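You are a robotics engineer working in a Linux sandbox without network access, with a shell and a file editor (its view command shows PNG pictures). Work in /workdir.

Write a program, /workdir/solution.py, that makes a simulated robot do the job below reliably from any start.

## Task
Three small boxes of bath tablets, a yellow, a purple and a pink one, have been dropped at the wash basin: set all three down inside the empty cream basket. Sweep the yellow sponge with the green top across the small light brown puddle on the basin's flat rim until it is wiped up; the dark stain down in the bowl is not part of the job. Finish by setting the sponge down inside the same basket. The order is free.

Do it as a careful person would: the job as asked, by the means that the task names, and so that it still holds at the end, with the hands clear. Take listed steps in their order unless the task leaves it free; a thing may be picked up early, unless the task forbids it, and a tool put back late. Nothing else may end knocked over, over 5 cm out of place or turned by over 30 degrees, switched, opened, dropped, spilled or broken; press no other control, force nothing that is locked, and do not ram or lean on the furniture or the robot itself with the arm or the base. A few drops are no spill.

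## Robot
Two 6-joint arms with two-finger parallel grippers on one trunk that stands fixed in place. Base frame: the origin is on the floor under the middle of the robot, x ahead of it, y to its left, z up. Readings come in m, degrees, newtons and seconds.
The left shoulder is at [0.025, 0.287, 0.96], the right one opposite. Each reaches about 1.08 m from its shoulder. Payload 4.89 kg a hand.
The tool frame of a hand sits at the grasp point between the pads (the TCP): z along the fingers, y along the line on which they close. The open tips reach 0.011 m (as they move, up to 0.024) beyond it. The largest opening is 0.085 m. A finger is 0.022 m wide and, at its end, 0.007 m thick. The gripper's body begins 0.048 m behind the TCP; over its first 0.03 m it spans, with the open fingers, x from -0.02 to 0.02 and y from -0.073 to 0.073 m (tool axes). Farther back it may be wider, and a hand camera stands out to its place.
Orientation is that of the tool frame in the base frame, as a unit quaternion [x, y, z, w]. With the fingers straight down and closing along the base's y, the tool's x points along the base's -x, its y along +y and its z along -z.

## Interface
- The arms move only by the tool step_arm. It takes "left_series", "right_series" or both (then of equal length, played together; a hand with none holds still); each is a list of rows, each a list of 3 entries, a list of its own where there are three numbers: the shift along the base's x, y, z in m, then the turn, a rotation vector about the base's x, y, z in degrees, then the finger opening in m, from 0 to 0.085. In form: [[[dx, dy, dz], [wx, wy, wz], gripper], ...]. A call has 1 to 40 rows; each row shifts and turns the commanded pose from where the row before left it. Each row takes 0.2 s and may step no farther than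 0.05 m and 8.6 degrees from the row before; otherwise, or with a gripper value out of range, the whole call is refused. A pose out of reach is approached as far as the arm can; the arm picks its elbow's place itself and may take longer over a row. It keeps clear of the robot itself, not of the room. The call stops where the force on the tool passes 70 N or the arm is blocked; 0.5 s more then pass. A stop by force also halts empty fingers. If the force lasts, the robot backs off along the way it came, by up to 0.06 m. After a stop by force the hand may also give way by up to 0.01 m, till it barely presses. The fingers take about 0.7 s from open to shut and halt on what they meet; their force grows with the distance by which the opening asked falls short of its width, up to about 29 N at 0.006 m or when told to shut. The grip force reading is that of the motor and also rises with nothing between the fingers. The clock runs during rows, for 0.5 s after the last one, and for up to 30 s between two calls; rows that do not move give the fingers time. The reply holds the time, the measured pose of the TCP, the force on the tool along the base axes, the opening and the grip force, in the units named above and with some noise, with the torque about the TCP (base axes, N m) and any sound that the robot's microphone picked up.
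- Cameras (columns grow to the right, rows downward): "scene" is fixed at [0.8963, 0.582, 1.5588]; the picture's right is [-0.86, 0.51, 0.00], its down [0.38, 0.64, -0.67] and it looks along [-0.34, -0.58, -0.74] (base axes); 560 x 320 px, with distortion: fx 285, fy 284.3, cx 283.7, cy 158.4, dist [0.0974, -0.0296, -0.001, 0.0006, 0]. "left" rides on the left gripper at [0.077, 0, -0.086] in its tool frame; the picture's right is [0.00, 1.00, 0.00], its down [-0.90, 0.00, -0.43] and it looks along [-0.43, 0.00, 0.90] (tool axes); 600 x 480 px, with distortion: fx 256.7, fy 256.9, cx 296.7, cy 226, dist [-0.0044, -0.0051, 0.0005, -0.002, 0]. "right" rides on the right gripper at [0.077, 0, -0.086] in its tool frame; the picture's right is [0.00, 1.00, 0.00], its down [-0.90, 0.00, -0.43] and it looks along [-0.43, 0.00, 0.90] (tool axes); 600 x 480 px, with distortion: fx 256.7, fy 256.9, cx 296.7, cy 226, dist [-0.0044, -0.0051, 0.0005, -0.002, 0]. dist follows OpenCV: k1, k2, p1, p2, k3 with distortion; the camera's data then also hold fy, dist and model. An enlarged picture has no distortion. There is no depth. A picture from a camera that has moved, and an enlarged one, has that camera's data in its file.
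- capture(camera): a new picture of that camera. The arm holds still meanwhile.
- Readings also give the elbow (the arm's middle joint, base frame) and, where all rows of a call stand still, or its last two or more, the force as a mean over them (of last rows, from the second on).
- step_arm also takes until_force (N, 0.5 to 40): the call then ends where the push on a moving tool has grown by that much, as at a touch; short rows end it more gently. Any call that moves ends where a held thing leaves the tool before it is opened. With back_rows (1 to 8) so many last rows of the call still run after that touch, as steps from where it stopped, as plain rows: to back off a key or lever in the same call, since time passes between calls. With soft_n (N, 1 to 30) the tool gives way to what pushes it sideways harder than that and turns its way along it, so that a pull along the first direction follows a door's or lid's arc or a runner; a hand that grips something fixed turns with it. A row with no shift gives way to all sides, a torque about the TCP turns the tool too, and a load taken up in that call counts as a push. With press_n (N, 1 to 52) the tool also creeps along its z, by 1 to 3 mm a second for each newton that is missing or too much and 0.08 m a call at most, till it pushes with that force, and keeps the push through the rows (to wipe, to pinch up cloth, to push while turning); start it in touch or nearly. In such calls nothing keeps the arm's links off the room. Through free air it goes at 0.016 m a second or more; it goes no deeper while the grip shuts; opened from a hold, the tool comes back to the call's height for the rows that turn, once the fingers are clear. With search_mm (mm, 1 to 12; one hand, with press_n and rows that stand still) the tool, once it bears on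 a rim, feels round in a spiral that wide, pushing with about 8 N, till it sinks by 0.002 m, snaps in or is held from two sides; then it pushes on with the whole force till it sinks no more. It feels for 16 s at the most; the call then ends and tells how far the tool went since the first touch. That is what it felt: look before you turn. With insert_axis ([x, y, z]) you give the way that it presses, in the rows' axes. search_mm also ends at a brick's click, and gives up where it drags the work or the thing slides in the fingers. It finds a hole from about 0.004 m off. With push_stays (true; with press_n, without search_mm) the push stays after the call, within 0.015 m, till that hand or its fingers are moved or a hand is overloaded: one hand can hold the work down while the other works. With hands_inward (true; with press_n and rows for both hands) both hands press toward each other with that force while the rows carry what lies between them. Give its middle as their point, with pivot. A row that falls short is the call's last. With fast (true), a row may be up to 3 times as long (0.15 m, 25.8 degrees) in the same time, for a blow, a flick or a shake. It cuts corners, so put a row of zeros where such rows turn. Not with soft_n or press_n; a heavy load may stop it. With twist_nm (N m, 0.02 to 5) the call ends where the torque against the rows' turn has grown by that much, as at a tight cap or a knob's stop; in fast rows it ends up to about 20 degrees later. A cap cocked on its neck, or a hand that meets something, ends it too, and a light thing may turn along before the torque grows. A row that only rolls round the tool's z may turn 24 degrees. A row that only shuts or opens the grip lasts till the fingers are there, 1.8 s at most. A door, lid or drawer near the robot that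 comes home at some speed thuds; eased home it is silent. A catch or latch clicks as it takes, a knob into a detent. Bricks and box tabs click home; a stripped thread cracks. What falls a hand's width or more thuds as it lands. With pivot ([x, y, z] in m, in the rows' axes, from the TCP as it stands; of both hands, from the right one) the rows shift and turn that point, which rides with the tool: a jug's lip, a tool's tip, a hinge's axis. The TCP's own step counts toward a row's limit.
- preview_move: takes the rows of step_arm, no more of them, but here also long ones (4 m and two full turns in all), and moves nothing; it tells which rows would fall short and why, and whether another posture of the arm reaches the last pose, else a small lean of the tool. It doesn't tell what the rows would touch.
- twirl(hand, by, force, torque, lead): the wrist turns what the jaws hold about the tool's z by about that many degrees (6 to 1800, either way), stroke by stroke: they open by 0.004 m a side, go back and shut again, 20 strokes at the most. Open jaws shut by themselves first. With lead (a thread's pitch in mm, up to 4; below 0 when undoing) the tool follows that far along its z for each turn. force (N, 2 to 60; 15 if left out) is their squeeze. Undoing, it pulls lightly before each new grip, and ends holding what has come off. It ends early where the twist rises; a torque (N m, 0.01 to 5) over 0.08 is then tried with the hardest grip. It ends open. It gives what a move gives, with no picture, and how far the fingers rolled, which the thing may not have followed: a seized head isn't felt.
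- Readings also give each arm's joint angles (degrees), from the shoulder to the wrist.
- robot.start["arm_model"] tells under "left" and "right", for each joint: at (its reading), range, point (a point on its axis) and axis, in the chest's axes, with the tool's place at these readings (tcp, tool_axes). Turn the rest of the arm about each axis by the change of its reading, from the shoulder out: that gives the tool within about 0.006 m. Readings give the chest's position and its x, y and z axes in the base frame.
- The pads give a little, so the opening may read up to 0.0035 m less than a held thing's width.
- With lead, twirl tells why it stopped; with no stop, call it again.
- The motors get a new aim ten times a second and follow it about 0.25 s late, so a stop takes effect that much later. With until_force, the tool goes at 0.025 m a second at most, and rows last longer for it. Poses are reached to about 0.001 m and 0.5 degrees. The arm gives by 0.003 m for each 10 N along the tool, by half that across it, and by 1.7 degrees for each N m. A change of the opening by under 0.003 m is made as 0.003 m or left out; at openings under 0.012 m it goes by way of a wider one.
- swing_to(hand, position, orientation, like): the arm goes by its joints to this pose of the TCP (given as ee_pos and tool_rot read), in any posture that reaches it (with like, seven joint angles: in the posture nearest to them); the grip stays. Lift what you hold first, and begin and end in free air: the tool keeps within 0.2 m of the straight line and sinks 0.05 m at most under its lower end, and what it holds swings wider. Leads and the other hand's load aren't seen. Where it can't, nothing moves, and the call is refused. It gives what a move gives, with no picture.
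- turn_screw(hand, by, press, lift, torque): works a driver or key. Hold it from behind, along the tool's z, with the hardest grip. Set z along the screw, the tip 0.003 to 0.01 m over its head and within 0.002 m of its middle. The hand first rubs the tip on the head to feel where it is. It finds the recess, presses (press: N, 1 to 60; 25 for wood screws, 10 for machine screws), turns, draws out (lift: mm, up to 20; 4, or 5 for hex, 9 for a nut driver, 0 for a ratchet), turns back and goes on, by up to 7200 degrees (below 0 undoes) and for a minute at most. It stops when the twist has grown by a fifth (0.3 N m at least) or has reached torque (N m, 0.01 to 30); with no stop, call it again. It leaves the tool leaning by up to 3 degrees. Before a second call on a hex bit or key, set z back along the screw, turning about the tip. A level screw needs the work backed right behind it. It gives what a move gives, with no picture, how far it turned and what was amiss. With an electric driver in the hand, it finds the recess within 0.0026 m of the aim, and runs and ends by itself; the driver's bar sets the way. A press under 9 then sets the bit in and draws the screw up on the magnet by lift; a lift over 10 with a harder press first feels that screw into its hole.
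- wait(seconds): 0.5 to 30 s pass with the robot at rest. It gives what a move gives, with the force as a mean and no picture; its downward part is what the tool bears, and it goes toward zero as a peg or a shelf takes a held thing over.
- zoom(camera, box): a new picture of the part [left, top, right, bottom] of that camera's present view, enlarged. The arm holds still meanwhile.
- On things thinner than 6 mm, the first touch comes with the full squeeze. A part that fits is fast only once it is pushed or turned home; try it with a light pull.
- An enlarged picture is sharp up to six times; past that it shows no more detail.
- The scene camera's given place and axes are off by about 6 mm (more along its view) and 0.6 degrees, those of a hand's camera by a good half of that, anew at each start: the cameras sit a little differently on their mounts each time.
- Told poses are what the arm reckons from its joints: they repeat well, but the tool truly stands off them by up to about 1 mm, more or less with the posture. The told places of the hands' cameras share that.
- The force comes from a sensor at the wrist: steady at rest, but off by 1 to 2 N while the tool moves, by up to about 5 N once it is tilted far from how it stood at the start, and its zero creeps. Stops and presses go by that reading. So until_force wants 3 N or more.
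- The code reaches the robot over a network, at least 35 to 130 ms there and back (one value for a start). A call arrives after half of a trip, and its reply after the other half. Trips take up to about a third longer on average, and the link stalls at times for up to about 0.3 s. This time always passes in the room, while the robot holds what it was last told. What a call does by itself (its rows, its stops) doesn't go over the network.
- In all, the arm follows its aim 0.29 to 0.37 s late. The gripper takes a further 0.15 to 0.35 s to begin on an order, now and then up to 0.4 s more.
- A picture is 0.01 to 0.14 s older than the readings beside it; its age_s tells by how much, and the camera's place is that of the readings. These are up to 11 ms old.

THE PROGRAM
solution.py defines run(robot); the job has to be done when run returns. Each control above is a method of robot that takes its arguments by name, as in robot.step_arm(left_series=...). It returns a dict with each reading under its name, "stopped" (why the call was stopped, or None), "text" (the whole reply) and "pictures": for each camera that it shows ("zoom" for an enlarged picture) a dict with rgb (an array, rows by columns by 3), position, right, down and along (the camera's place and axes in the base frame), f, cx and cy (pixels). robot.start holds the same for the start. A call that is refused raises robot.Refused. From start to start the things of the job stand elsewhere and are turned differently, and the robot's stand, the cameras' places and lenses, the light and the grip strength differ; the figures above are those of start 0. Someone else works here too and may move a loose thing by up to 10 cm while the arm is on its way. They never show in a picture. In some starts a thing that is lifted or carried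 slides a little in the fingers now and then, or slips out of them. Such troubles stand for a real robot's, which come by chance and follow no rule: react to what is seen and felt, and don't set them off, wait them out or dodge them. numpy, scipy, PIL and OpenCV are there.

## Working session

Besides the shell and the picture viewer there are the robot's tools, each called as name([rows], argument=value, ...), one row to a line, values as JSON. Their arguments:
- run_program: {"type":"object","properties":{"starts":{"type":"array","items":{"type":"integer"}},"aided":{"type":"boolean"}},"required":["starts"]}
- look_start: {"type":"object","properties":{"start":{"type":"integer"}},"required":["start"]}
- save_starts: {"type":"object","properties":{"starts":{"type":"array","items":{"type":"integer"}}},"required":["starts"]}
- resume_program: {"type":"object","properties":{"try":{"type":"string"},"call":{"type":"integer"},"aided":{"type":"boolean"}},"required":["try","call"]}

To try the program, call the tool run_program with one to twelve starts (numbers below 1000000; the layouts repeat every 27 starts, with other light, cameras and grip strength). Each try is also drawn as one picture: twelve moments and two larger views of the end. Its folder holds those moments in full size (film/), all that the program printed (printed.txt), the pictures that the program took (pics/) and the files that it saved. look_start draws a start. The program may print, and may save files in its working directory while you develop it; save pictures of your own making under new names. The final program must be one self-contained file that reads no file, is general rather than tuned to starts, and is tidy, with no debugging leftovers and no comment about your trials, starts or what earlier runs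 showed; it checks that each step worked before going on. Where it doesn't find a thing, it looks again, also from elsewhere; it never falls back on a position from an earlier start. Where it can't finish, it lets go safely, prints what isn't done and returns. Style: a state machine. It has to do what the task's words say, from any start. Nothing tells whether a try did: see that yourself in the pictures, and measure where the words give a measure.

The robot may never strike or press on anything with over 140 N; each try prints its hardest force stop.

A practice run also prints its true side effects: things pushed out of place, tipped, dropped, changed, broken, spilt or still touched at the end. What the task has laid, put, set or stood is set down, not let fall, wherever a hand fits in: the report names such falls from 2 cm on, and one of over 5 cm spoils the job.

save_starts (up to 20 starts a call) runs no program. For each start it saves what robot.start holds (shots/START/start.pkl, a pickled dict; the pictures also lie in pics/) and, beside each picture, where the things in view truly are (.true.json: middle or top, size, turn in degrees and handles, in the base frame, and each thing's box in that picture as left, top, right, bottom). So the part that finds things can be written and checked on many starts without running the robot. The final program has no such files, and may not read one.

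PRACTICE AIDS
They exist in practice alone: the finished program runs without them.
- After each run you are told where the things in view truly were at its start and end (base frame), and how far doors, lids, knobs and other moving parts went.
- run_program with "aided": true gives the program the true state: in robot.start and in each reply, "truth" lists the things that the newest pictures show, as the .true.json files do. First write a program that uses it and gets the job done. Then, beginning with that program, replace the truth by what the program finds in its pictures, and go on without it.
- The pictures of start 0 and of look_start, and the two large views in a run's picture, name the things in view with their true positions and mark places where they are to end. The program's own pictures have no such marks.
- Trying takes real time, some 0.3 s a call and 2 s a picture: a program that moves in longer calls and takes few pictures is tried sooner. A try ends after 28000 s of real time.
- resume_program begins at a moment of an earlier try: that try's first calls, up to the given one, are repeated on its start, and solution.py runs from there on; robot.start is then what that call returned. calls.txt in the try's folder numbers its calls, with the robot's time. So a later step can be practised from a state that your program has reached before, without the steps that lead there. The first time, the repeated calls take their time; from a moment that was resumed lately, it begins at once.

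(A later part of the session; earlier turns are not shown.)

```bash
cd /workdir && sed -n 520,1000p solution.py
```

```text
        if name == "yellow box":
            theirs |= grown(view.colour["green"], 8)
        return theirs & view.colour["yellow box"]

    def silhouette(self, view, name, centre, expected):
        """A thing's colour round a place; what might hide it, mirror it or outshine it counts neither way."""
        patch = view.colour[name] & ~self.others_yellow(name, view)
        unknown = view.hidden | view.tinge[name] | view.glare
        for other in set(THINGS) - {name}:
            unknown |= grown(view.colour[other], 2) & ~patch
            if other in self.things and self.things[other].gap(view.position) < np.linalg.norm(centre - view.position):
                unknown |= view.outline(self.things[other].corners())
        if self.basket and self.basket.covers(centre) and centre[2] < Basket.FLOOR + Basket.HEIGHT:
            for wall in self.basket.walls:
                if wall.gap(np.linspace(view.position, centre, 200)).min() < 0.02:
                    unknown |= view.outline(wall.corners(), 2)
        for normal, corners in expected.faces() if expected else ():
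            sight = view.position - corners.mean(0)
            if 0 < normal @ sight < 0.45 * np.linalg.norm(sight):  # seen at a grazing angle
                unknown |= view.outline(corners)
        for pixels in view.blobs(patch, 25):  # labels and print lie within the patch's hull
            unknown |= cv2.fillConvexPoly(np.zeros(patch.shape, np.uint8), cv2.convexHull(pixels), 1) > 0
        return Silhouette(view, patch, unknown, centre + CORNERS * 1.5 * SIZE[name].max())

    def guesses(self, name, view):
        """Rough places of a thing: where it was, and where the rays through its patches meet the basin."""
        places = [self.things[name].centre] if name in self.things else []
        levels = np.arange(Basin.RIM + 0.03, Basin.FLOOR, -0.004)
        for pixels in view.blobs(view.colour[name] & ~self.others_yellow(name, view), 25):
            ray = view.on_level(np.tile(pixels.mean(0), (len(levels), 1)), levels)
            place = ray[np.argmax(ray[:, 2] < self.support(ray) + 0.025)]
            large = len(pixels) * (np.linalg.norm(place - view.position) / view.focal[0]) ** 2 > 2e-4
            fresh = all(np.linalg.norm(place - other) > 0.025 for other in places)
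            strayed = self.in_basket(name) and not self.basket.covers(place)
            if large and fresh and not strayed and self.basin.beyond_edge(place) < 0.01:
                places.append(place)
        return places[:4]

    def fit_thing(self, name, view, guess):
        """The block that explains a thing's colour near a guess best, and how well."""
        known = self.things.get(name)
        silhouette = self.silhouette(view, name, guess, known)
        if silhouette.area < 60:
            return None, 0.0

        def worth(block, likeness):
            """Lessen a fit's likeness if it is half hidden, far from what was known, or in an odd pose."""
            change = min(block.differs_by(known), 0.03) if known else 0.0
            walls = self.basket.walls if self.basket else []
            odd = 0.2 * any(block.gap(surface_points(wall.corners(), 0.02)).min() < -0.007 for wall in walls)
            if name == SPONGE:
                no_green = (view.colour["green"] & view.outline(block.corners())).sum() < 20
                odd += 0.1 * (block.size[2] > block.size.min()) + (0.1 if self.in_basket("yellow box") else 1) * no_green
            return block, likeness - 0.5 * max(0.7 - silhouette.shows(block), 0) - 2 * change - odd

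        def off_ground(corners):
            lowest = (corners[..., 2] - self.support(corners)).min(1)
            return 20 * np.maximum(-lowest - 0.002, 0) + 2 * np.maximum(lowest, 0)

        steps = np.linspace(-0.02, 0.02, 5)
        starts = grid(guess[0] + steps, guess[1] + steps, np.arange(0, 180, 15))
        fits = []
        for height in np.unique(SIZE[name]):
            size = np.roll(SIZE[name], 2 - int(np.argmax(SIZE[name] == height)))
            place, value = climb(lambda rows: silhouette.likeness(transform(self.resting(rows, size), CORNERS * size)),
                                 starts, [0.006, 0.006, 9])
            fits.append(worth(Block(self.resting(place[None], size)[0], size), value))
        if known:
            leaning = np.abs(known.pose[2, :3]).max() < 0.97
            fits.append((known, silhouette.likeness(known.corners()[None])[0] - 0.06 * leaning))
        if max(value for _, value in fits) < 0.75:  # it may lean on something, or lie on another thing
            for block, _ in list(fits):
                free, value = silhouette.adjust(block, [0.008, 0.008, 0.012, 12, 12, 12], 20, off_ground)
                fits.append(worth(free, value - 0.06))
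        return max(fits, key=lambda fit: fit[1])

    def find_thing(self, name, view):
        """Update a thing's place from a view.  False if it doesn't show it."""
        known, needed = self.things.get(name), 0.55
        if known and self.silhouette(view, name, known.centre, known).shows(known) < 0.15:
            needed = 0.8  # nothing speaks against its old place
        fits = [self.fit_thing(name, view, guess) for guess in self.guesses(name, view)]
        block, value = max(fits, key=lambda fit: fit[1], default=(None, 0.0))
        if value > needed:
            self.things[name] = block
        return value > needed

    def find_held(self, name, view, expected):
        """The block between the fingers, sought near where it is expected; None if it isn't there."""
        silhouette = self.silhouette(view, name, expected.centre, expected)
        block, value = silhouette.adjust(expected, [0.005, 0.002, 0.005, 0, 5, 0], 14)
        if value < 0.75:
            block, value = silhouette.adjust(expected, [0.01, 0.002, 0.01, 0, 18, 0], 18)
        return block if value > 0.55 and block.gap(view.tcp) < 0.025 else None

    def fit_basket(self, view, start):
        """The basket near a start that explains the cream and the brown best; how well it and the start do."""
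        model = Basket(0, 0, 0)
        body = model.inside.corners() + CORNERS * [0.016, 0.016, 0] - model.pose[:3, 3]
        handle = model.walls[-1].corners() - model.pose[:3, 3]
        rows, columns = np.indices(view.hidden.shape)
        below = view.on_level(np.dstack([columns, rows]), Basin.RIM)
        unknown = view.hidden | view.colour["handle"] | (self.basin.before_front(below) > 0).reshape(rows.shape)
        for name in THINGS:
            unknown |= grown(view.colour[name], 2)
        near = Basket(*start).pose
        cream = Silhouette(view, view.colour["cream"] & ~unknown, unknown | view.tinge["cream"],
                           transform(near, body + CORNERS * [0.05, 0.05, 0]), 160)
        brown = Silhouette(view, view.colour["handle"], view.hidden, transform(near, handle + CORNERS * 0.04))
        weight = 0.15 * min(brown.shows(Basket(*start).walls[-1]), 1)

        def score(places):
            poses = make_pose(stack_xyz(places[:, 0], places[:, 1], Basket.FLOOR), turn("z", places[:, 2]))
            return (1 - weight) * cream.likeness(transform(poses, body)) + weight * brown.likeness(transform(poses, handle))

        place, value = climb(score, np.array([start], float), [0.006, 0.006, 2.5], count=80)
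        return Basket(*place), value, score(np.array([start], float))[0]

    def find_basket(self, view):
        """Update the basket's place from its brown handle and cream outline.  False if it isn't seen."""
        starts = [self.basket.place] if self.basket else []
        for pixels in view.blobs(view.colour["handle"], 60):
            rod = view.on_level(pixels, Basket.FLOOR + np.mean(Basket.HANDLE[4:]))[:, :2]
            middle, sides, angle = cv2.minAreaRect(rod.astype(np.float32))
            if 0.05 < max(sides) < 0.13 and min(sides) < 0.03:
                for yaw in angle + 90 * (sides[0] > sides[1]) + np.array([0, 180]):
                    starts.append([*(middle - np.mean(Basket.HANDLE[:2]) * turn("z", yaw)[:2, 0]), yaw])
        starts = [start for start in starts if self.basin.beyond_edge(np.array(start)) < 0]
        basket, value, _ = max((self.fit_basket(view, start) for start in starts), key=lambda fit: fit[1],
                               default=(None, 0, 0))
        if value < 0.7:
            return False
        for name in filter(self.in_basket, THINGS):  # what lies in the basket has moved with it
            shift = basket.pose @ np.linalg.inv(self.basket.pose)
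            if basket.inside.differs_by(self.basket.inside) > 0.008:
                self.things[name] = Block(shift @ self.things[name].pose, self.things[name].size)
        self.basket = basket
        return True

    def basket_stays(self, view):
        """Whether a close view shows the basket where it was last found."""
        basket, value, unmoved = self.fit_basket(view, self.basket.place)
        return unmoved > 0.7 and (unmoved > value - 0.03 or basket.inside.differs_by(self.basket.inside) < 0.012)

    def find_puddle(self, view):
        """The wet points of the flat rim and the points of it that the view shows, 2 mm apart."""
        x, y = np.meshgrid(np.arange(-0.25, 0.2, 0.002), np.arange(-0.45, 0.45, 0.002), indexing="ij")
        points = stack_xyz(x, y, Basin.RIM) + self.basin.origin
        covered = view.outline(self.basket.inside.corners(), 10)
        for block in self.things.values():
            covered |= view.outline(block.corners(), 5)
        wet, seen = view.sample(view.colour["puddle"], points)
        seen &= ~view.sample(covered, points)[0]
        seen &= (self.basin.radius(points)[0] > 1) & (self.basin.beyond_edge(points) < -0.006)
        patches = view.blobs(wet & seen, 10)
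        return [points[cells[:, 1], cells[:, 0]] for cells in patches], points[seen]

    def find_stain(self, view):
        points = grid(np.arange(-0.14, 0.14, 0.008), np.arange(-0.21, 0.21, 0.008), [Basin.FLOOR]) + self.basin.origin
        dark, seen = view.sample(view.colour["stain"], points)
        self.stain = points[dark & seen & (self.basin.height(points) < Basin.FLOOR + 0.01)]


# ------------------------------------------------------------------ moving

class Trouble(Exception):
    """A step did not go as planned."""


class Arm:
    """One arm: its kinematics, its latest readings and its plain motions."""

    def __init__(self, robot, hand):
        self.robot, self.hand = robot, hand
        model = robot.start["arm_model"][hand]
        chest, chest_axes = np.array(robot.start["chest position"]), np.array(robot.start["chest axes"])
        self.used = [i for i, (low, high) in enumerate(model["range"]) if high > low]
        self.home = np.radians(model["at"])[self.used]
        self.limits = np.radians(model["range"])[self.used]
        self.pivots = np.array(model["point"])[self.used] @ chest_axes + chest
        self.axes = np.array(model["axis"])[self.used] @ chest_axes
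        self.home_tool = make_pose(np.array(model["tcp"]) @ chest_axes + chest,
                                   (np.array(model["tool_axes"]) @ chest_axes).T)
        self.opening = MAX_OPENING  # as asked; `width` is the opening as read
        self.mount = (0.5, None)    # the contrast to beat, and the camera's measured place on the tool
        self.read(robot.start)

    def read(self, reply):
        axes = Rotation.from_quat(reply[f"{self.hand}_tool_rot"]).as_matrix()
        self.tool = make_pose(reply[f"{self.hand}_ee_pos"], axes)
        self.joints = np.radians(reply[f"{self.hand}_joint angles"])[self.used]
        self.width = reply[f"{self.hand}_opening"]
        self.squeezing = reply[f"{self.hand}_grasp_force"] > 1.0

    def forward(self, joints):
        """Tool poses, joint points and joint axes for rows of joint angles."""
        motion, pivots, axes = make_pose(np.zeros((len(joints), 3))), [], []
        for pivot, axis, angle in zip(self.pivots, self.axes, (joints - self.home).T):
            pivots.append(motion[:, :3, :3] @ pivot + motion[:, :3, 3])
            axes.append(motion[:, :3, :3] @ axis)
            rotation = Rotation.from_rotvec(angle[:, None] * axis).as_matrix()
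            motion = motion @ make_pose(pivot - rotation @ pivot, rotation)
        return motion @ self.home_tool, np.stack(pivots, 1), np.stack(axes, 1)

    def solve(self, tools, seeds=None):
        """Joint angles for tool poses, in the arm's present posture, and which poses they reach."""
        joints = np.array(np.broadcast_to(self.home if seeds is None else seeds, (len(tools), 6)))
        open_rows = np.arange(len(tools))
        for _ in range(24):
            now, pivots, axes = self.forward(joints[open_rows])
            twist = Rotation.from_matrix(tools[open_rows, :3, :3] @ np.swapaxes(now[:, :3, :3], 1, 2)).as_rotvec()
            error = np.hstack([tools[open_rows, :3, 3] - now[:, :3, 3], 0.3 * twist])
            effect = np.concatenate([np.cross(axes, now[:, None, :3, 3] - pivots), 0.3 * axes], 2)
            damped = effect @ np.swapaxes(effect, 1, 2) + 1e-5 * np.eye(6)
            step = np.linalg.solve(damped, effect @ error[..., None])[..., 0]
            joints[open_rows] += step / np.maximum(1, np.abs(step).max(1, keepdims=True) / 0.4)
            joints[:, 2] = np.maximum(joints[:, 2], 0.3)  # keep the elbow a little bent
            open_rows = open_rows[np.linalg.norm(error, axis=1) > 3e-4]
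            if not len(open_rows):
                break
        joints[:, 5] = (joints[:, 5] + np.pi) % (2 * np.pi) - np.pi
        reached = ((joints > self.limits[:, 0] + 0.03) & (joints < self.limits[:, 1] - 0.03)).all(1)
        reached &= np.sin(joints[:, 4]) > 0.4
        reached[open_rows] = False
        return joints, reached

    def spheres(self, joints):
        """Centres and radii of spheres that fill the links; the last one holds the gripper."""
        tools, pivots, _ = self.forward(joints)
        _, shoulder, elbow, wrist1, wrist2, _ = np.moveaxis(pivots, 1, 0)
        tcp, ahead = tools[:, :3, 3], tools[:, :3, 2]
        inward, wrist3 = wrist2 - wrist1, tcp - 0.242 * ahead
        links = [(shoulder, elbow + inward, 0.058, 6), (elbow + inward / 2, elbow, 0.06, 2), (elbow, wrist1, 0.045, 11),
                 (wrist1 - 0.18 * inward, wrist2, 0.045, 6), (wrist2 - 0.2 * (wrist3 - wrist2), wrist3, 0.045, 4),
                 (wrist3 - 0.02 * ahead, tcp - 0.115 * ahead, 0.041, 8), (tcp - 0.06 * ahead, tcp, 0.1, 1)]
        centres = np.concatenate([np.linspace(a, b, count, axis=1) for a, b, _, count in links], 1)
        return centres, np.concatenate([np.full(count, radius) for _, _, radius, count in links])

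    def swing(self, start, end, step, eased=False):
        """Joint angles on the straight way between two postures, about `step` of travel apart."""
        tools = self.forward(np.linspace(start, end, 9))[0]
        travel = max(np.linalg.norm(np.diff(tools[:, :3, 3], axis=0), axis=1).max() * 8,
                     max(angle_between(a, b) for a, b in zip(tools, tools[1:])) * 8 * 0.0045)
        share = np.linspace(0, 1, int(travel / step * (1.5 if eased else 1)) + 3)[1:]
        return start + np.outer(share * share * (3 - 2 * share) if eased else share, end - start), travel

    def follow(self, tools, **options):
        """Lead the tool through poses, one a row.  Returns why it was stopped, or None."""
        poses = np.concatenate([self.tool[None], tools])
        shifts = np.diff(poses[:, :3, 3], axis=0)
        turns = Rotation.from_matrix(poses[1:, :3, :3] @ np.swapaxes(poses[:-1, :3, :3], 1, 2)).as_rotvec(degrees=True)
        rows = [[shift, twist, float(self.opening)] for shift, twist in zip(shifts.tolist(), turns.tolist())]
        for first in range(0, len(rows), 40):
            reply = self.robot.step_arm(**{f"{self.hand}_series": rows[first:first + 40]}, **options)
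            self.read(reply)
            if reply["stopped"]:
                return reply["stopped"]
        return None

    def travel(self, tools):
        """Follow poses through free air and make sure of arriving."""
        stopped = self.follow(tools)
        if stopped:
            raise Trouble(f"the {self.hand} arm was stopped: {stopped}")
        if np.linalg.norm(self.tool[:3, 3] - tools[-1][:3, 3]) > 0.006 or angle_between(self.tool, tools[-1]) > 3:
            raise Trouble(f"the {self.hand} arm fell short")

    def line(self, tool, step):
        """Poses on the straight way to a pose that is turned hardly at all from the present one."""
        count = int(np.linalg.norm(tool[:3, 3] - self.tool[:3, 3]) / step) + 1
        return make_pose(np.linspace(self.tool[:3, 3], tool[:3, 3], count + 1)[1:], tool[:3, :3])

    def rise(self, height):
        self.travel(self.line(raised(self.tool, height), 0.01))

    def feel_to(self, tool, step):
        """Go straight to a pose but stop at a touch.  Returns why it was stopped, or None."""
        return self.follow(self.line(tool, step), until_force=4.0)

    def set_fingers(self, opening):
        self.opening = opening
        self.follow(np.repeat(self.tool[None], 6, 0))

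    def view(self, reply=None):
        """The hand camera's picture, new or from a reply, with the camera where its clearest view put it."""
        view = View((reply or self.robot.capture(camera=self.hand))["pictures"][self.hand])
        if self.width > MAX_OPENING - 0.001:
            self.mount = max(self.mount, view.measure_mount(self.tool), key=lambda fit: fit[0])
        view.mount_on(self.tool, self.mount[1], self.width)
        return view


class Grip:
    """How a thing sits in a hand: its frame (z up, y from pad to pad) as seen from the tool.

    A thing that is to be stood up lies `tipped` by so many degrees about its y when it is taken.
    """

    LEANS = (0, 16, -16, 22, -22, 30, -30, 38, -38, 45, -45)

    def __init__(self, name, pose, size, tipped=0):
        self.pose, self.size, self.width, self.tipped = pose, size, size[1], tipped
        self.tool_in_thing = np.linalg.inv(pose)
        self.tool_at_taking = turned("y", tipped) @ self.tool_in_thing
        self.lean = np.degrees(np.arccos(np.clip(-pose[2, 2], -1, 1)))
        self.wide, self.loose = min(self.width + 0.025, MAX_OPENING), self.width + 0.008
        self.squeeze = self.closed(name, self.width)

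    @staticmethod
    def closed(name, width):
        """The opening that holds a thing; sponge and boxes give, so this sets the force."""
        return width * 0.66 if name == SPONGE else width - (0.006 if width > 0.04 else 0.008)

    def body(self):
        """Points of the thing in the tool frame, less the sole on which it will stand."""
        corners = CORNERS * self.size
        corners[::2, 2] += 0.012
        return transform(self.pose, surface_points(corners))

    @classmethod
    def options(cls, name, size):
        """The grips from above on a thing whose y side fits between the fingers."""
        grips = []
        for lean in cls.LEANS if size[1] < 0.07 else ():
            axes = turn("y", 180 + lean)
            depth = min(0.018 if name == SPONGE else 0.026, size[2] - 0.005 - 0.011 * abs(axes[0, 2]))
            tips = np.array([-depth / 2 * np.tan(np.radians(lean)), 0, size[2] / 2 - depth])
            tool = make_pose(tips - fingertip(cls.closed(name, size[1])) * axes[:, 2], axes)
            grips.append(cls(name, np.linalg.inv(tool), size))
        return grips

    @classmethod
    def kinds(cls, name, size):
        """Lists of like grips: the plain ones and, on a box that lies flat, those that will stand it up."""
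        plain = cls.options(name, size)
        if name == SPONGE or size[2] > size.min():
            return [plain] if plain else []
        tippings = [(grip, 90 * np.sign(lean)) for grip, lean in zip(plain, cls.LEANS) if abs(lean) >= 30]
        return [plain, [cls(name, grip.pose @ turned("y", angle), size[::-1], angle) for grip, angle in tippings]]


class Grasp:
    """A planned grasp on a thing in some pose, with the clearances for taking the thing and for using it."""

    def __init__(self, arm, pose, grip, take, use):
        self.arm, self.tool, self.grip, self.room = arm, pose @ grip.tool_at_taking, grip, min(take, use)
        self.merit = self.room + 0.2 * (take + use) - 3e-5 * grip.lean - 1e-5 * angle_between(self.tool, arm.tool)
        self.merit += 0.005 * bool(grip.tipped)


class Planner:
    """Chooses grips, places and ways by the room that they leave round hand, arm and load."""

    HOVER = 0.085  # a hand comes down on a thing or a place from this height
    AMPLE, ENOUGH, LEAST = 0.012, 0.007, 0.002  # clearances
    BOX_SLOTS = [(0.054, v) for v in (0.04, 0.028, 0.018, 0.005, -0.008, -0.03, -0.037)]  # abreast in the far half
    SPONGE_SLOT = (-0.052, 0.0)

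    def __init__(self, world, arms):
        self.world, self.arms = world, arms
        self.barred = []  # tool poses on the way to which an arm was stopped

    def room_for(self, poses, points, name, limit):
        """The least distance of a posed body from everything but the named thing, up to a limit."""
        cloud = transform(poses, points)
        room = np.minimum(self.world.basin.gap(cloud).min(1) + 0.006, limit)
        reach = np.linalg.norm(points, axis=1).max() + limit
        for block in self.world.obstacles(name):
            near = block.gap(poses[:, :3, 3]) < reach
            if near.any():
                room[near] = np.minimum(room[near], block.gap(cloud[near]).min(1))
        return room

    def clearance(self, arm, joints, points, name, limit):
        """Like room_for, for an arm in these postures with these points on its tool."""
        centres, radii = arm.spheres(joints)
        gaps = [shape.gap(centres[:, :-1]) - radii[:-1] for shape in self.world.obstacles(name) + [self.world.basin]]
        links = np.min(gaps, (0, 2)) - 0.004
        links = np.minimum(links, 0.002 + 0.4 * links)  # the links' shapes are rough, so they get a wider berth
        return np.minimum(links, self.room_for(arm.forward(joints)[0], points, name, limit))

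    def arms_apart(self, arm, joints):
        """The distance of an arm in these postures from the other arm as it stands."""
        other, = (each for each in self.arms.values() if each is not arm)
        (centres, radii), (theirs, their_radii) = arm.spheres(joints), other.spheres(other.joints[None])
        return (np.linalg.norm(centres[:, :, None] - theirs[0], axis=-1) - radii[:, None] - their_radii).min((1, 2))

    def shaft(self, arm, tools, points, name, heights=(0, HOVER, 0.025, 0.055)):
        """The clearance of tool poses and of the way straight up from them; -1 out of reach."""
        room, joints = np.full(len(tools), self.AMPLE), np.tile(arm.home, (len(tools), 1))
        for barred in self.barred:
            room[(np.abs(tools - barred)[:, :3] < [0.15, 0.15, 0.15, 0.012]).all((1, 2))] = -1
        for height in heights:
            alive = np.flatnonzero(room > 0)
            if len(alive):
                joints[alive], reached = arm.solve(raised(tools[alive], height), joints[alive])
                room[alive[~reached]], alive = -1, alive[reached]
            if len(alive):
                room[alive] = np.minimum(room[alive], self.clearance(arm, joints[alive], points, name, self.AMPLE))
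        return room

    def room_to_take(self, arm, name, grips, poses):
        """Clearance for each grip (rows) on the thing in each pose (columns)."""
        tools = np.array([poses @ grip.tool_at_taking for grip in grips])
        room = self.shaft(arm, tools.reshape(-1, 4, 4), gripper_points(grips[0].wide), name)
        return room.reshape(len(grips), -1)

    def room_to_put(self, arm, name, grips, poses):
        """Clearance for setting the thing down with each grip (rows) in each pose (columns)."""
        tools = np.array([poses @ grip.tool_in_thing for grip in grips])
        room = self.shaft(arm, tools.reshape(-1, 4, 4), gripper_points(grips[0].loose), name)
        return np.minimum(room.reshape(len(grips), -1), self.room_beside(name, grips[0], poses))

    def room_beside(self, name, grip, poses):
        return self.room_for(poses, transform(grip.tool_in_thing, grip.body()), name, self.AMPLE)

    def release(self, arm, name, grip):
        """The widest opening that leaves the fingers room to rise from a thing that is set down."""
        way_up = raised(arm.tool, [0, 0.025, 0.055])
        for opening in np.linspace(grip.wide, grip.loose, 3):
            if self.room_for(way_up, gripper_points(opening), name, self.AMPLE).min() > self.ENOUGH:
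                break
        return opening

    def basket_spots(self, name, size):
        """Poses in the basket worth trying: the next free slot, else wherever there is room."""
        basket = self.world.basket

        def on_floor(spots, yaws=(90, -90)):
            return np.array([basket.pose @ make_pose([u, v, size[2] / 2], turn("z", yaw))
                             for u, v in spots for yaw in yaws])

        nudges = np.array([(0, 0), (0, 0.003), (0, -0.003), (-0.005, 0), (0.005, 0)])
        groups = [on_floor(nudges + slot) for slot in ([self.SPONGE_SLOT] if name == SPONGE else self.BOX_SLOTS)]
        across = np.linspace(0.045, -0.045, 13)
        if name == SPONGE:
            groups.append(on_floor(grid(np.arange(-0.09, 0.09, 0.01), across[3:-3])))
        else:  # the boxes leave the near half to the sponge as long as they can
            groups.append(on_floor(grid(np.arange(0.08, 0.035, -0.01), across)))
            groups += [on_floor(grid([u], across), (90, -90, 0, 180)) for u in np.arange(0.07, -0.09, -0.01)]
        for other, block in self.world.things.items():  # the sponge may also lie on a box that has fallen flat
            top = block.corners()[:, 2].max() - Basket.FLOOR
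            if name == SPONGE != other and basket.holds(block) and top < 0.03:
                spots = grid([0, -0.01, 0.01, -0.02, 0.02], [0]) + basket.inside.local(block.centre)[:2] * [1, 0.3]
                groups.append(raised(on_floor(spots), top))
        grips, best, best_room = Grip.options(name, size), groups[0], -1.0
        for poses in groups:
            poses = poses[self.room_beside(name, grips[0], poses) > self.LEAST]
            room = self.room_to_put(self.arms["left"], name, grips[1:7], poses).max() if len(poses) else -1.0
            if room > best_room:
                best, best_room = poses, room
            if best_room >= 0.005:
                break
        return best

    def basket_places(self, name, grips):
        """For each grip of the left hand, its best pose in the basket and the clearance there."""
        if name != SPONGE and (grips[0].size != SIZE[name]).any():  # a box goes in standing, held by its ends
            return np.full(len(grips), -1.0), [None] * len(grips)
        poses = self.basket_spots(name, grips[0].size)
        room = self.room_to_put(self.arms["left"], name, grips, poses)
        best = np.argmax(np.minimum(room, 0.009) + 0.1 * room - 1e-3 * np.linspace(0, 1, len(poses)), 1)
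        return room[np.arange(len(grips)), best], poses[best]

    def misfit(self, name):
        """How far a box in the basket is from standing in one of the slots."""
        size = SIZE[name]
        poses = [self.world.basket.pose @ make_pose([*slot, size[2] / 2], turn("z", 90)) for slot in self.BOX_SLOTS]
        return min(self.world.things[name].differs_by(Block(pose, size)) for pose in poses)

    @staticmethod
    def lanes(puddle, size, yaw):
        """Poses of the sponge at the far and near ends of the strokes that cover the puddle."""
        (near, right), (far, left) = puddle[:, :2].min(0), puddle[:, :2].max(0)
        inset = min(size[0] / 2 - 0.015, (left - right) / 2)
        lanes = np.linspace(left - inset, right + inset, int((left - right - 2 * inset) / (0.45 * size[0])) + 2)
        ends = [[(x, y, Basin.RIM + size[2] / 2) for x in (max(far + 0.025, near + 0.07), near + 0.012)] for y in lanes]
        return make_pose(ends, turn("z", yaw))

    def wiping_lanes(self, puddle, grips):
        """For each grip of the right hand, the best strokes over the puddle and their clearance."""
```

```bash
cd /workdir && sed -n 1000,1490p solution.py
```

```text
        """For each grip of the right hand, the best strokes over the puddle and their clearance."""
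        choices = np.array([self.lanes(puddle, grips[0].size, yaw) for yaw in (90, -90, 75, -75, 105, -105)])
        room = self.room_to_put(self.arms["right"], SPONGE, grips, choices.reshape(-1, 4, 4))
        room = room.reshape(len(grips), len(choices), -1).min(2)
        return room.max(1), choices[np.argmax(room - 1e-4 * np.arange(len(choices)), 1)]

    def room_to_use(self, name, grips, puddle):
        """Clearance of each grip for its use: standing a box up, wiping a given puddle, else the basket."""
        if grips[0].tipped:
            return self.handover_places(self.arms["left"], name, grips, None)[0]
        return (self.basket_places(name, grips) if puddle is None else self.wiping_lanes(puddle, grips))[0]

    def bowl_spots(self, arm, name, size):
        """Poses at the most open places of the bowl's floor, off the stain and near an arm."""
        world = self.world
        spots = grid(np.arange(-0.09, 0.07, 0.025), np.arange(-0.15, 0.16, 0.025), [0]) + world.basin.origin
        spots[:, 2] = Basin.FLOOR + size[2] / 2
        half = np.hypot(*size[:2]) / 2
        share, scale = world.basin.radius(spots)
        level = (Basin.PROFILE[1, 0] - share) * scale > 0.043
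        free = np.min([block.gap(spots) for block in world.obstacles(name)], 0) - half
        clean = np.linalg.norm(spots[:, None, :2] - world.stain[:, :2], axis=-1).min(1, initial=1) - half
        merit = np.minimum(free, 0.05) + np.minimum(clean, 0.01) * (2 if name == SPONGE else 0.2)
        merit -= 0.02 * np.linalg.norm(spots[:, :2] - arm.pivots[0, :2], axis=1)
        spots = spots[np.argsort(np.where(level, -merit, np.inf))[:6]]
        return make_pose(spots[:, None], turn("z", np.arange(0, 360, 20))).reshape(-1, 4, 4)

    def handovers(self, name, size, puddle):
        """Poses in the bowl from which the hand that needs the thing can use it, and its clearance."""
        taker = self.arms["left" if puddle is None else "right"]
        poses = self.bowl_spots(taker, name, size)
        room = np.full(len(poses), -1.0)
        for quarter in (0, 1) if size[0] != size[1] else (0,):
            for grips in Grip.kinds(name, size[[quarter, 1 - quarter, 2]]):
                use = self.room_to_use(name, grips, puddle)
                kept = [i for i in np.argsort(use)[::-1][:3] if use[i] > self.LEAST]
                for yaw in (90 * quarter, 90 * quarter + 180) if kept else ():
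                    take = self.room_to_take(taker, name, [grips[i] for i in kept], poses @ turned("z", yaw))
                    room = np.maximum(room, np.minimum(take, use[kept, None]).max(0))
        return poses[room > self.LEAST], room[room > self.LEAST]

    def handover_places(self, arm, name, grips, puddle):
        """For each grip, the best handover pose and the clearance of putting and taking it there."""
        poses, onward = self.handovers(name, grips[0].size, puddle)
        if not len(poses):
            return np.full(len(grips), -1.0), [None] * len(grips)
        room = np.minimum(self.room_to_put(arm, name, grips, poses), onward)
        upright = np.array([(poses @ grip.tool_in_thing)[:, :2, 0] for grip in grips]) @ -arm.tool[:2, 0]
        best = np.argmax(room - 1e-3 * np.linspace(0, 1, len(poses)) - 2e-4 * upright, 1)
        return room[np.arange(len(grips)), best], poses[best]

    def grasp(self, arm, name, judge):
        """The best grasp of an arm on a thing, given a judge of the room that grips leave afterwards."""
        found, frames = [], self.world.things[name].relabelled()
        for pair in (frames[:2], frames[2:]):
            poses = np.array([frame.pose for frame in pair])
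            for grips in Grip.kinds(name, pair[0].size):
                take = self.room_to_take(arm, name, grips, poses)
                kept = np.flatnonzero((take > self.LEAST).any(1))
                for i, use in zip(kept, judge([grips[i] for i in kept]) if len(kept) else ()):
                    found += [Grasp(arm, pose, grips[i], room, use) for pose, room in zip(poses, take[i])]
        return max((grasp for grasp in found if grasp.room > self.LEAST), key=lambda grasp: grasp.merit, default=None)

    def route(self, arm, goal, points, name):
        """Postures that lead to a pose, over raised points if the straight way is tight."""
        hub = self.world.basin.origin + [-0.1, 0.06 if arm.hand == "left" else -0.08, 1.0]
        layers = [[arm.tool], raised(arm.tool, [0.05, 0.12, 0.2]), make_pose(hub, [arm.tool[:3, :3], goal[:3, :3]]),
                  raised(goal, [0.05, 0.12, 0.2]), [goal]]
        joints, reached = arm.solve(np.concatenate(layers), arm.joints)
        if not reached[-1]:
            raise Trouble(f"the {arm.hand} arm can't reach there")
        joints[0] = arm.solve(arm.tool[None], arm.joints)[0][0] if reached[0] else arm.joints
        layer_of = np.repeat(np.arange(len(layers)), [len(layer) for layer in layers])
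        ways = {0: (0.0, np.inf, [0])}  # per posture: cost, least clearance, postures on the way
        for end in np.flatnonzero(reached[1:]) + 1:
            choices = []
            for start, (cost, least, way) in ways.items():
                if layer_of[start] < layer_of[end]:
                    steps, travel = arm.swing(joints[start], joints[end], 0.02)
                    room = np.minimum(self.clearance(arm, steps, points, name, 0.035), self.arms_apart(arm, steps))
                    tight = travel * np.mean((0.035 - room) ** 2) / 0.01 ** 2 + 50 * np.maximum(0.006 - room, 0).sum()
                    choices.append((cost + travel + 0.05 + tight, min(least, room.min()), way + [end]))
            ways[end] = min(choices)
        _, least, way = ways[len(joints) - 1]
        if least < min(self.clearance(arm, joints[:1], points, name, 0.035)[0] - 0.002, 0.0):
            raise Trouble(f"no free way for the {arm.hand} arm")
        return joints[way]


# ------------------------------------------------------------------ the job

State = enum.Enum("State", "SURVEY CHOOSE SEARCH PLAN APPROACH GRASP WIPE CARRY SET_DOWN RECOVER INSPECT DONE")


def pointing(yaw=0, ahead=0, right=0):
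    """Tool axes with the fingers down, turned about the vertical, then tipped ahead or to the right."""
    return turn("x", -right) @ turn("y", -ahead) @ turn("z", yaw) @ turn("y", 180)


class Job:
    """The state machine.  Each state's method does one step, checks it and names the next state."""

    STATIONS = {  # hand, place from the middle of the bowl, tool axes
        "left rest": ("left", (-0.2, 0.27, 1.1), pointing()),
        "right rest": ("right", (-0.255, -0.23, 1.08), pointing(ahead=15)),
        "bowl": ("left", (-0.04, 0.03, 0.97), pointing()),
        "basket": ("left", (-0.015, 0.35, 1.02), pointing()),
        "rim": ("right", (-0.09, -0.25, 0.96), pointing(90, right=25)),
        "bowl, right": ("right", (-0.06, -0.1, 0.97), pointing(90)),
        "bowl, left": ("left", (-0.03, 0.13, 0.97), pointing(-90)),
        "back": ("left", (0.0, 0.12, 1.0), pointing(ahead=22))}
    LOOKOUTS = ("bowl", "basket", "rim", "bowl, right", "bowl, left", "back")
    MOST_STEPS, MOST_TROUBLES, MOST_WIPES = 260, 7, 4

    def __init__(self, robot):
        self.robot = robot
        self.arms = {hand: Arm(robot, hand) for hand in HANDS}
        self.world = self.planner = None
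        self.name = self.grasp = None  # the thing in work and how it is to be taken
        self.arm = self.grip = None    # the arm in work and its grip while it holds the thing
        self.target = self.room = None  # where the held thing is to stand, and the clearance there
        self.casts = dict.fromkeys(HANDS, (0, None))  # each camera's tint, from its widest view of the basin
        self.puddle = None             # the wet points that were last seen
        self.dry = self.swept = False  # the rim was seen dry; it was swept since it was last seen
        self.wipes = self.looks = 0
        self.basket_checked = False
        self.delivered, self.troubles = set(), dict.fromkeys(THINGS + (None,), 0)

    def run(self):
        steps = {State.SURVEY: self.survey, State.CHOOSE: self.choose, State.SEARCH: self.search,
                 State.PLAN: self.plan, State.APPROACH: self.approach, State.GRASP: self.take,
                 State.WIPE: self.wipe, State.CARRY: self.carry, State.SET_DOWN: self.set_down,
                 State.RECOVER: self.recover, State.INSPECT: self.inspect}
        state = State.SURVEY
        for _ in range(self.MOST_STEPS):
            try:
                state = steps[state]()
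            except (Trouble, self.robot.Refused) as trouble:
                print(f"{state.name.lower()}, {self.name or 'looking round'}: {trouble}")
                self.troubles[self.name] += 1
                state = State.RECOVER
            if state is State.DONE or self.troubles[None] >= self.MOST_TROUBLES:
                break
        self.finish()

    # -------------------------------------------------------------- shared steps

    def go(self, arm, tool):
        """Take an arm through free air to a pose, with whatever it holds."""
        loaded = self.grip is not None and arm is self.arm
        points = gripper_points(self.grip.width if loaded else arm.opening)
        if loaded:
            points = np.vstack([points, self.grip.body()])
        way = self.planner.route(arm, tool, points, self.name if loaded else None)
        for start, end in zip(way, way[1:]):
            arm.travel(arm.forward(arm.swing(start, end, 0.025 if loaded else 0.035, eased=True)[0])[0])

    def station(self, name):
        hand, place, axes = self.STATIONS[name]
        return self.arms[hand], make_pose(self.world.basin.origin + place, axes)

    def rest(self, hand):
        arm, tool = self.station(f"{hand} rest")
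        if np.linalg.norm(arm.tool[:3, 3] - tool[:3, 3]) > 0.03:
            self.go(arm, tool)

    def work_at(self, arm, tool):
        """Go to a pose once the other arm is out of the way."""
        self.rest("right" if arm.hand == "left" else "left")
        self.go(arm, tool)

    def look(self, arm):
        view = arm.view()
        self.casts[arm.hand] = max(self.casts[arm.hand], view.measure_cast(self.world.basin), key=lambda cast: cast[0])
        view.sort_colours(self.casts[arm.hand][1])
        return view

    def look_from(self, station):
        arm, tool = self.station(station)
        self.work_at(arm, tool)
        if arm.opening < MAX_OPENING and not (self.grip and arm is self.arm):
            arm.set_fingers(MAX_OPENING)
        view = self.look(arm)
        if self.grip and arm is self.arm:
            view.hide(Block(arm.tool @ self.grip.pose, self.grip.size))
        return view

    def notice(self, view):
        """Update the things that are not in a hand; returns the names of those seen."""
        names = [name for name in THINGS[::-1] if not (self.grip and name == self.name)]
        return {name for name in names if self.world.find_thing(name, view)}

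    def seek_basket(self):
        for station in ("basket", "left rest", "bowl, left"):
            view = self.look_from(station)
            if self.world.find_basket(view):
                return view
        raise Trouble("the basket is nowhere to be seen")

    def check_rim(self):
        """Find the puddle, or what is left of it; only a clear view of its place shows it dry."""
        for station in ("rim", "right rest", "bowl, right"):
            view = self.look_from(station)
            self.notice(view)
            patches, seen = self.world.find_puddle(view)
            if self.puddle is None and patches and len(patches[0]) > 100:
                self.puddle = patches[0]
                return
            if self.puddle is not None:
                middle = self.puddle.mean(0)
                left_over = [patch for patch in patches if np.linalg.norm(patch.mean(0) - middle) < 0.1]
                shown = (np.linalg.norm(self.puddle[::5, None] - seen[np.linalg.norm(seen - middle, axis=1) < 0.1],
                                        axis=-1).min(1, initial=1) < 0.003).mean()
                if left_over or shown > 0.95:
                    self.puddle = np.vstack([self.puddle] + left_over)
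                    self.dry, self.swept = not left_over, False
                    return

    def check_grip(self):
        """Look how the thing sits in the hand.  It is gone if it is neither felt nor seen where it was."""
        view, expected = self.look(self.arm), Block(self.arm.tool @ self.grip.pose, self.grip.size)
        held = self.world.find_held(self.name, view, expected)
        if not self.arm.squeezing and (held is None or held.differs_by(expected) > 0.01):
            self.grip = None
            raise Trouble("it is not in the hand")
        held = held or expected
        self.grip = Grip(self.name, np.linalg.inv(self.arm.tool) @ held.pose, held.size)
        view.hide(held)
        return view

    def to_wipe(self, name):
        """The puddle if the named thing is wanted for wiping it, else None."""
        wanted = name == SPONGE and not (self.dry or self.swept) and self.wipes < self.MOST_WIPES
        return self.puddle if wanted else None

    def left_to_do(self):
        return [name for name in THINGS if name not in self.delivered and self.troubles[name] < self.MOST_TROUBLES]

    def direct_grasp(self, name, puddle):
        """The best grasp by the hand that wipes the puddle or, if none is given, that fills the basket."""
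        arm = self.arms["left" if puddle is None else "right"]
        return self.planner.grasp(arm, name, lambda grips: self.planner.room_to_use(name, grips, puddle))

    def destination(self):
        """Where the held thing goes next and the room there: the basket if this grip will do, else the bowl."""
        planner, arm, name, grips = self.planner, self.arm, self.name, [self.grip]
        if name in self.left_to_do():
            if arm.hand == "left" and self.to_wipe(name) is None:
                (room,), (pose,) = planner.basket_places(name, grips)
                if room > Planner.LEAST:
                    return pose, room
            (room,), (pose,) = planner.handover_places(arm, name, grips, self.to_wipe(name))
            if room > Planner.LEAST:
                return pose, room
            self.troubles[name] += 1  # no place leads on, so it is only put aside
        poses = planner.bowl_spots(arm, name, self.grip.size)
        room, = planner.room_to_put(arm, name, grips, poses)
        return poses[np.argmax(room)], room.max()

    def let_go(self):
        """Lower the held thing straight down till it touches, and open the hand."""
        arm = self.arm
        arm.feel_to(raised(arm.tool, Basin.FLOOR - arm.tool[2, 3]), 0.002)
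        arm.set_fingers(self.grip.loose)
        self.grip = None
        arm.rise(Planner.HOVER)

    def make_room(self):
        """If the basket has no place for the thing in work, have the worst placed box set down anew."""
        grips = Grip.options(self.name, SIZE[self.name])
        boxes = [name for name in self.delivered & set(BOXES) if self.planner.misfit(name) > 0.006]
        if boxes and self.planner.room_to_use(self.name, grips, None).max() < Planner.LEAST:
            self.delivered.remove(max(boxes, key=self.planner.misfit))

    # -------------------------------------------------------------- states

    def survey(self):
        """Find the basin, the basket, the stain and the things."""
        if self.world is None:
            views = [arm.view() if self.troubles[None] else arm.view(self.robot.start) for arm in self.arms.values()]
            basin = find_basin(views + [View(self.robot.start["pictures"]["scene"])])
            if basin is None:
                for arm in self.arms.values():
                    arm.travel(arm.line(make_pose([-0.02, -0.05 * arm.tool[1, 3], 0.02]) @ arm.tool, 0.01))
                raise Trouble("the basin is not recognised")
            self.world = World(basin)
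            self.planner = Planner(self.world, self.arms)
        basket_view = self.seek_basket()
        bowl_view = self.look_from("bowl")
        self.world.basin = find_basin([basket_view, bowl_view], self.world.basin) or self.world.basin
        self.world.find_stain(bowl_view)
        self.notice(bowl_view)
        return State.CHOOSE

    def choose(self):
        """The boxes first, and of those one that can go straight into the basket; then the sponge."""
        things, self.name, self.looks = self.world.things, None, 0
        todo = self.left_to_do()
        if not todo:
            return State.INSPECT
        boxes = [name for name in todo if name in BOXES and name in things]
        boxes.sort(key=lambda name: (self.troubles[name], -things[name].centre[1]))
        direct = (name for name in boxes if (grasp := self.direct_grasp(name, None)) and grasp.room >= Planner.ENOUGH)
        self.name = next(direct, (boxes + todo)[0])
        if self.name == SPONGE and not self.dry and (self.puddle is None or self.swept):
            self.check_rim()
        return State.PLAN if self.name in things else State.SEARCH

    def search(self):
        """Look for the thing in work from one station after another."""
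        first = ("rim",) if self.name == SPONGE and not self.wipes else ()
        for station in first + self.LOOKOUTS:
            if self.name in self.notice(self.look_from(station)):
                return State.CHOOSE
        raise Trouble("it is nowhere to be seen")

    def plan(self):
        """Take the thing with the hand that needs it if there is room, else for a handover."""
        planner, name, puddle = self.planner, self.name, self.to_wipe(self.name)
        grasp = self.direct_grasp(name, puddle)
        for arm in self.arms.values():
            if grasp is None or grasp.room < Planner.ENOUGH:
                other = planner.grasp(arm, name, lambda grips: planner.handover_places(arm, name, grips, puddle)[0])
                if other and (grasp is None or other.room > grasp.room + 0.003):
                    grasp = other
        if grasp is None:
            self.make_room()
            raise Trouble("no grasp with room round it")
        self.grasp, self.arm = grasp, grasp.arm
        return State.APPROACH

    def approach(self):
        """Hover over the thing and make sure that it still stands as planned."""
        planned = self.world.things[self.name]
        self.arm.opening = self.grasp.grip.wide
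        self.work_at(self.arm, raised(self.grasp.tool, Planner.HOVER))
        if self.name not in self.notice(self.look(self.arm)):
            raise Trouble("it is not where it was")
        self.looks += 1
        if self.world.things[self.name].differs_by(planned) < (0.003 if self.looks < 3 else 0.007):
            return State.GRASP
        if self.looks > 6:
            raise Trouble("its place doesn't become clear")
        return State.PLAN

    def take(self):
        """Come down round the thing, close on it, lift it and see that it came along."""
        arm, grip, planned = self.arm, self.grasp.grip, self.world.things[self.name]
        if arm.feel_to(self.grasp.tool, 0.005):
            self.planner.barred.append(self.grasp.tool)
            raise Trouble("the hand touched something on the way down")
        seen = self.world.find_thing(self.name, self.look(arm))
        if not seen or np.linalg.norm((self.world.things[self.name].centre - planned.centre)[:2]) > 0.011:
            raise Trouble("it is not between the fingers")
        if self.world.things[self.name].differs_by(planned) > 0.012 and self.looks < 4:
            arm.rise(Planner.HOVER)
            return State.PLAN
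        arm.set_fingers(grip.squeeze)
        self.grip, self.looks = grip, 0
        del self.world.things[self.name]
        arm.rise(Planner.HOVER)
        self.check_grip()
        return self.onward()

    def onward(self):
        """The state that follows once the thing is safely in the hand."""
        puddle, self.target, self.basket_checked = self.to_wipe(self.name), None, False
        if puddle is not None and self.arm.hand == "right" and self.name in self.left_to_do():
            if self.planner.wiping_lanes(puddle, [self.grip])[0][0] > Planner.LEAST:
                return State.WIPE
        return State.CARRY

    def wipe(self):
        """Press the sponge on the rim and sweep it to and fro over the puddle, lane by lane."""
        arm = self.arm
        lanes = self.planner.wiping_lanes(self.puddle, [self.grip])[1][0] @ self.grip.tool_in_thing
        self.work_at(arm, raised(lanes[0, 0], 0.04))
        if not arm.feel_to(raised(lanes[0, 0], -0.012), 0.003) or arm.tool[2, 3] > lanes[0, 0, 2, 3] + 0.02:
            raise Trouble("the sponge did not come down on the rim")
        self.wipes += 1
        for far, near in lanes:
            ends = [arm.tool[:2, 3], far[:2, 3], near[:2, 3], far[:2, 3]]
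            path = np.vstack([np.linspace(a, b, int(np.linalg.norm(b - a) / 0.009) + 4)[1:]
                              for a, b in zip(ends, ends[1:])])
            stopped = arm.follow(make_pose(stack_xyz(*path.T, arm.tool[2, 3]), far[:3, :3]),
                                 press_n=6.0, insert_axis=[0, 0, -1])
            if stopped:
                raise Trouble(f"the stroke was stopped: {stopped}")
        self.swept = True
        arm.rise(0.06)
        self.check_grip()
        return State.CARRY

    def carry(self):
        """Bring the thing over its place and make sure that grip and place are still as planned."""
        arm, world = self.arm, self.world
        self.looks += 1
        if self.looks > 6:
            raise Trouble("the place for it doesn't become clear")
        if self.target is None:
            self.target, self.room = self.destination()
        self.work_at(arm, raised(self.target @ self.grip.tool_in_thing, Planner.HOVER))
        view = self.check_grip()
        if world.basket.covers(self.target[:3, 3]) and not (self.basket_checked or world.basket_stays(view)):
            self.notice(self.seek_basket())
            self.target, self.basket_checked = None, True
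            return State.CARRY
        self.notice(view)
        room = self.planner.room_to_put(arm, self.name, [self.grip], self.target[None])[0, 0]
        if room < max(min(self.room - 0.002, 0.005), Planner.LEAST):
            self.target, self.room = self.destination()
        hover = raised(self.target @ self.grip.tool_in_thing, Planner.HOVER)
        if np.linalg.norm(hover[:3, 3] - arm.tool[:3, 3]) > 0.02 or angle_between(hover, arm.tool) > 10:
            return State.CARRY
        self.go(arm, hover)
        return State.SET_DOWN

    def set_down(self):
        """Lower the thing till it stands, let go, rise and see where it is."""
        arm, tool = self.arm, self.target @ self.grip.tool_in_thing
        if not (arm.feel_to(raised(tool, 0.012), 0.005) or arm.feel_to(raised(tool, -0.015), 0.002)):
            raise Trouble("it met no ground")
        if arm.tool[2, 3] > tool[2, 3] + 0.006:
            self.check_grip()
            sole = Block(arm.tool @ self.grip.pose, self.grip.size).corners()[:, 2].min()
            doubt = min(0.012 + 0.004 * self.troubles[self.name], 0.028)  # touch outweighs sight if it repeats
            if sole > self.target[2, 3] - self.grip.size[2] / 2 + doubt:
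                self.planner.barred.append(tool)
                raise Trouble("something is in its way")
        arm.set_fingers(self.planner.release(arm, self.name, self.grip))
        self.world.things[self.name], self.grip = Block(arm.tool @ self.grip.pose, self.grip.size), None
        arm.rise(Planner.HOVER)
        self.notice(self.look(arm))
        if self.world.in_basket(self.name):
            self.delivered.add(self.name)
        return State.CHOOSE

    def recover(self):
        """Get clear, find out whether the hand still holds the thing, and else look for it anew."""
        if self.name is None:
            return State.SURVEY
        arm, self.looks = self.arm, 0
        if arm is not None:
            if self.grip is None and arm.opening < self.grasp.grip.loose:
                arm.set_fingers(self.grasp.grip.loose)
            height = np.clip(self.world.support(arm.tool[:3, 3]) + 0.13 - arm.tool[2, 3], 0, 0.1)
            if height > 0.005:
                arm.follow(arm.line(raised(arm.tool, height), 0.01))
        if self.grip is not None:
            with contextlib.suppress(Trouble):
                self.check_grip()
        if self.grip is not None:
            if self.troubles[self.name] < self.MOST_TROUBLES + 2:
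                return self.onward()
            self.let_go()
        self.world.things.pop(self.name, None)
        return State.SEARCH if self.troubles[self.name] <= self.MOST_TROUBLES else State.CHOOSE

    def inspect(self):
        """See that the rim is dry and all lies in the basket; else the thing concerned is fetched again."""
        if not self.dry:
            self.check_rim()
        seen = self.notice(self.seek_basket())
        sponge = self.world.things.get(SPONGE)
        for name in sorted(self.delivered):
            covered = name != SPONGE and sponge and sponge.gap(self.world.things[name].centre) < 0.03
            if not (self.world.in_basket(name) and (name in seen or covered) and self.to_wipe(name) is None):
                self.delivered.remove(name)
                self.troubles[name] += 1
                del self.world.things[name]
        return State.CHOOSE if self.left_to_do() else State.DONE

    def finish(self):
        """Leave the hands empty and clear, and tell what is not done."""
        try:
            if self.grip is not None:
                self.let_go()
            for hand in HANDS if self.world else ():
                self.rest(hand)
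        except (Trouble, self.robot.Refused) as trouble:
            print(f"Not done: clearing the hands ({trouble}).")
        undone = [f"the {name} is not set down in the basket" for name in THINGS if name not in self.delivered]
        undone += [] if self.dry else ["the puddle is not wiped up"]
        print("Not done: " + "; ".join(undone) + "." if undone else "Done: the rim is dry and all lies in the basket.")


def run(robot):
    Job(robot).run()
```

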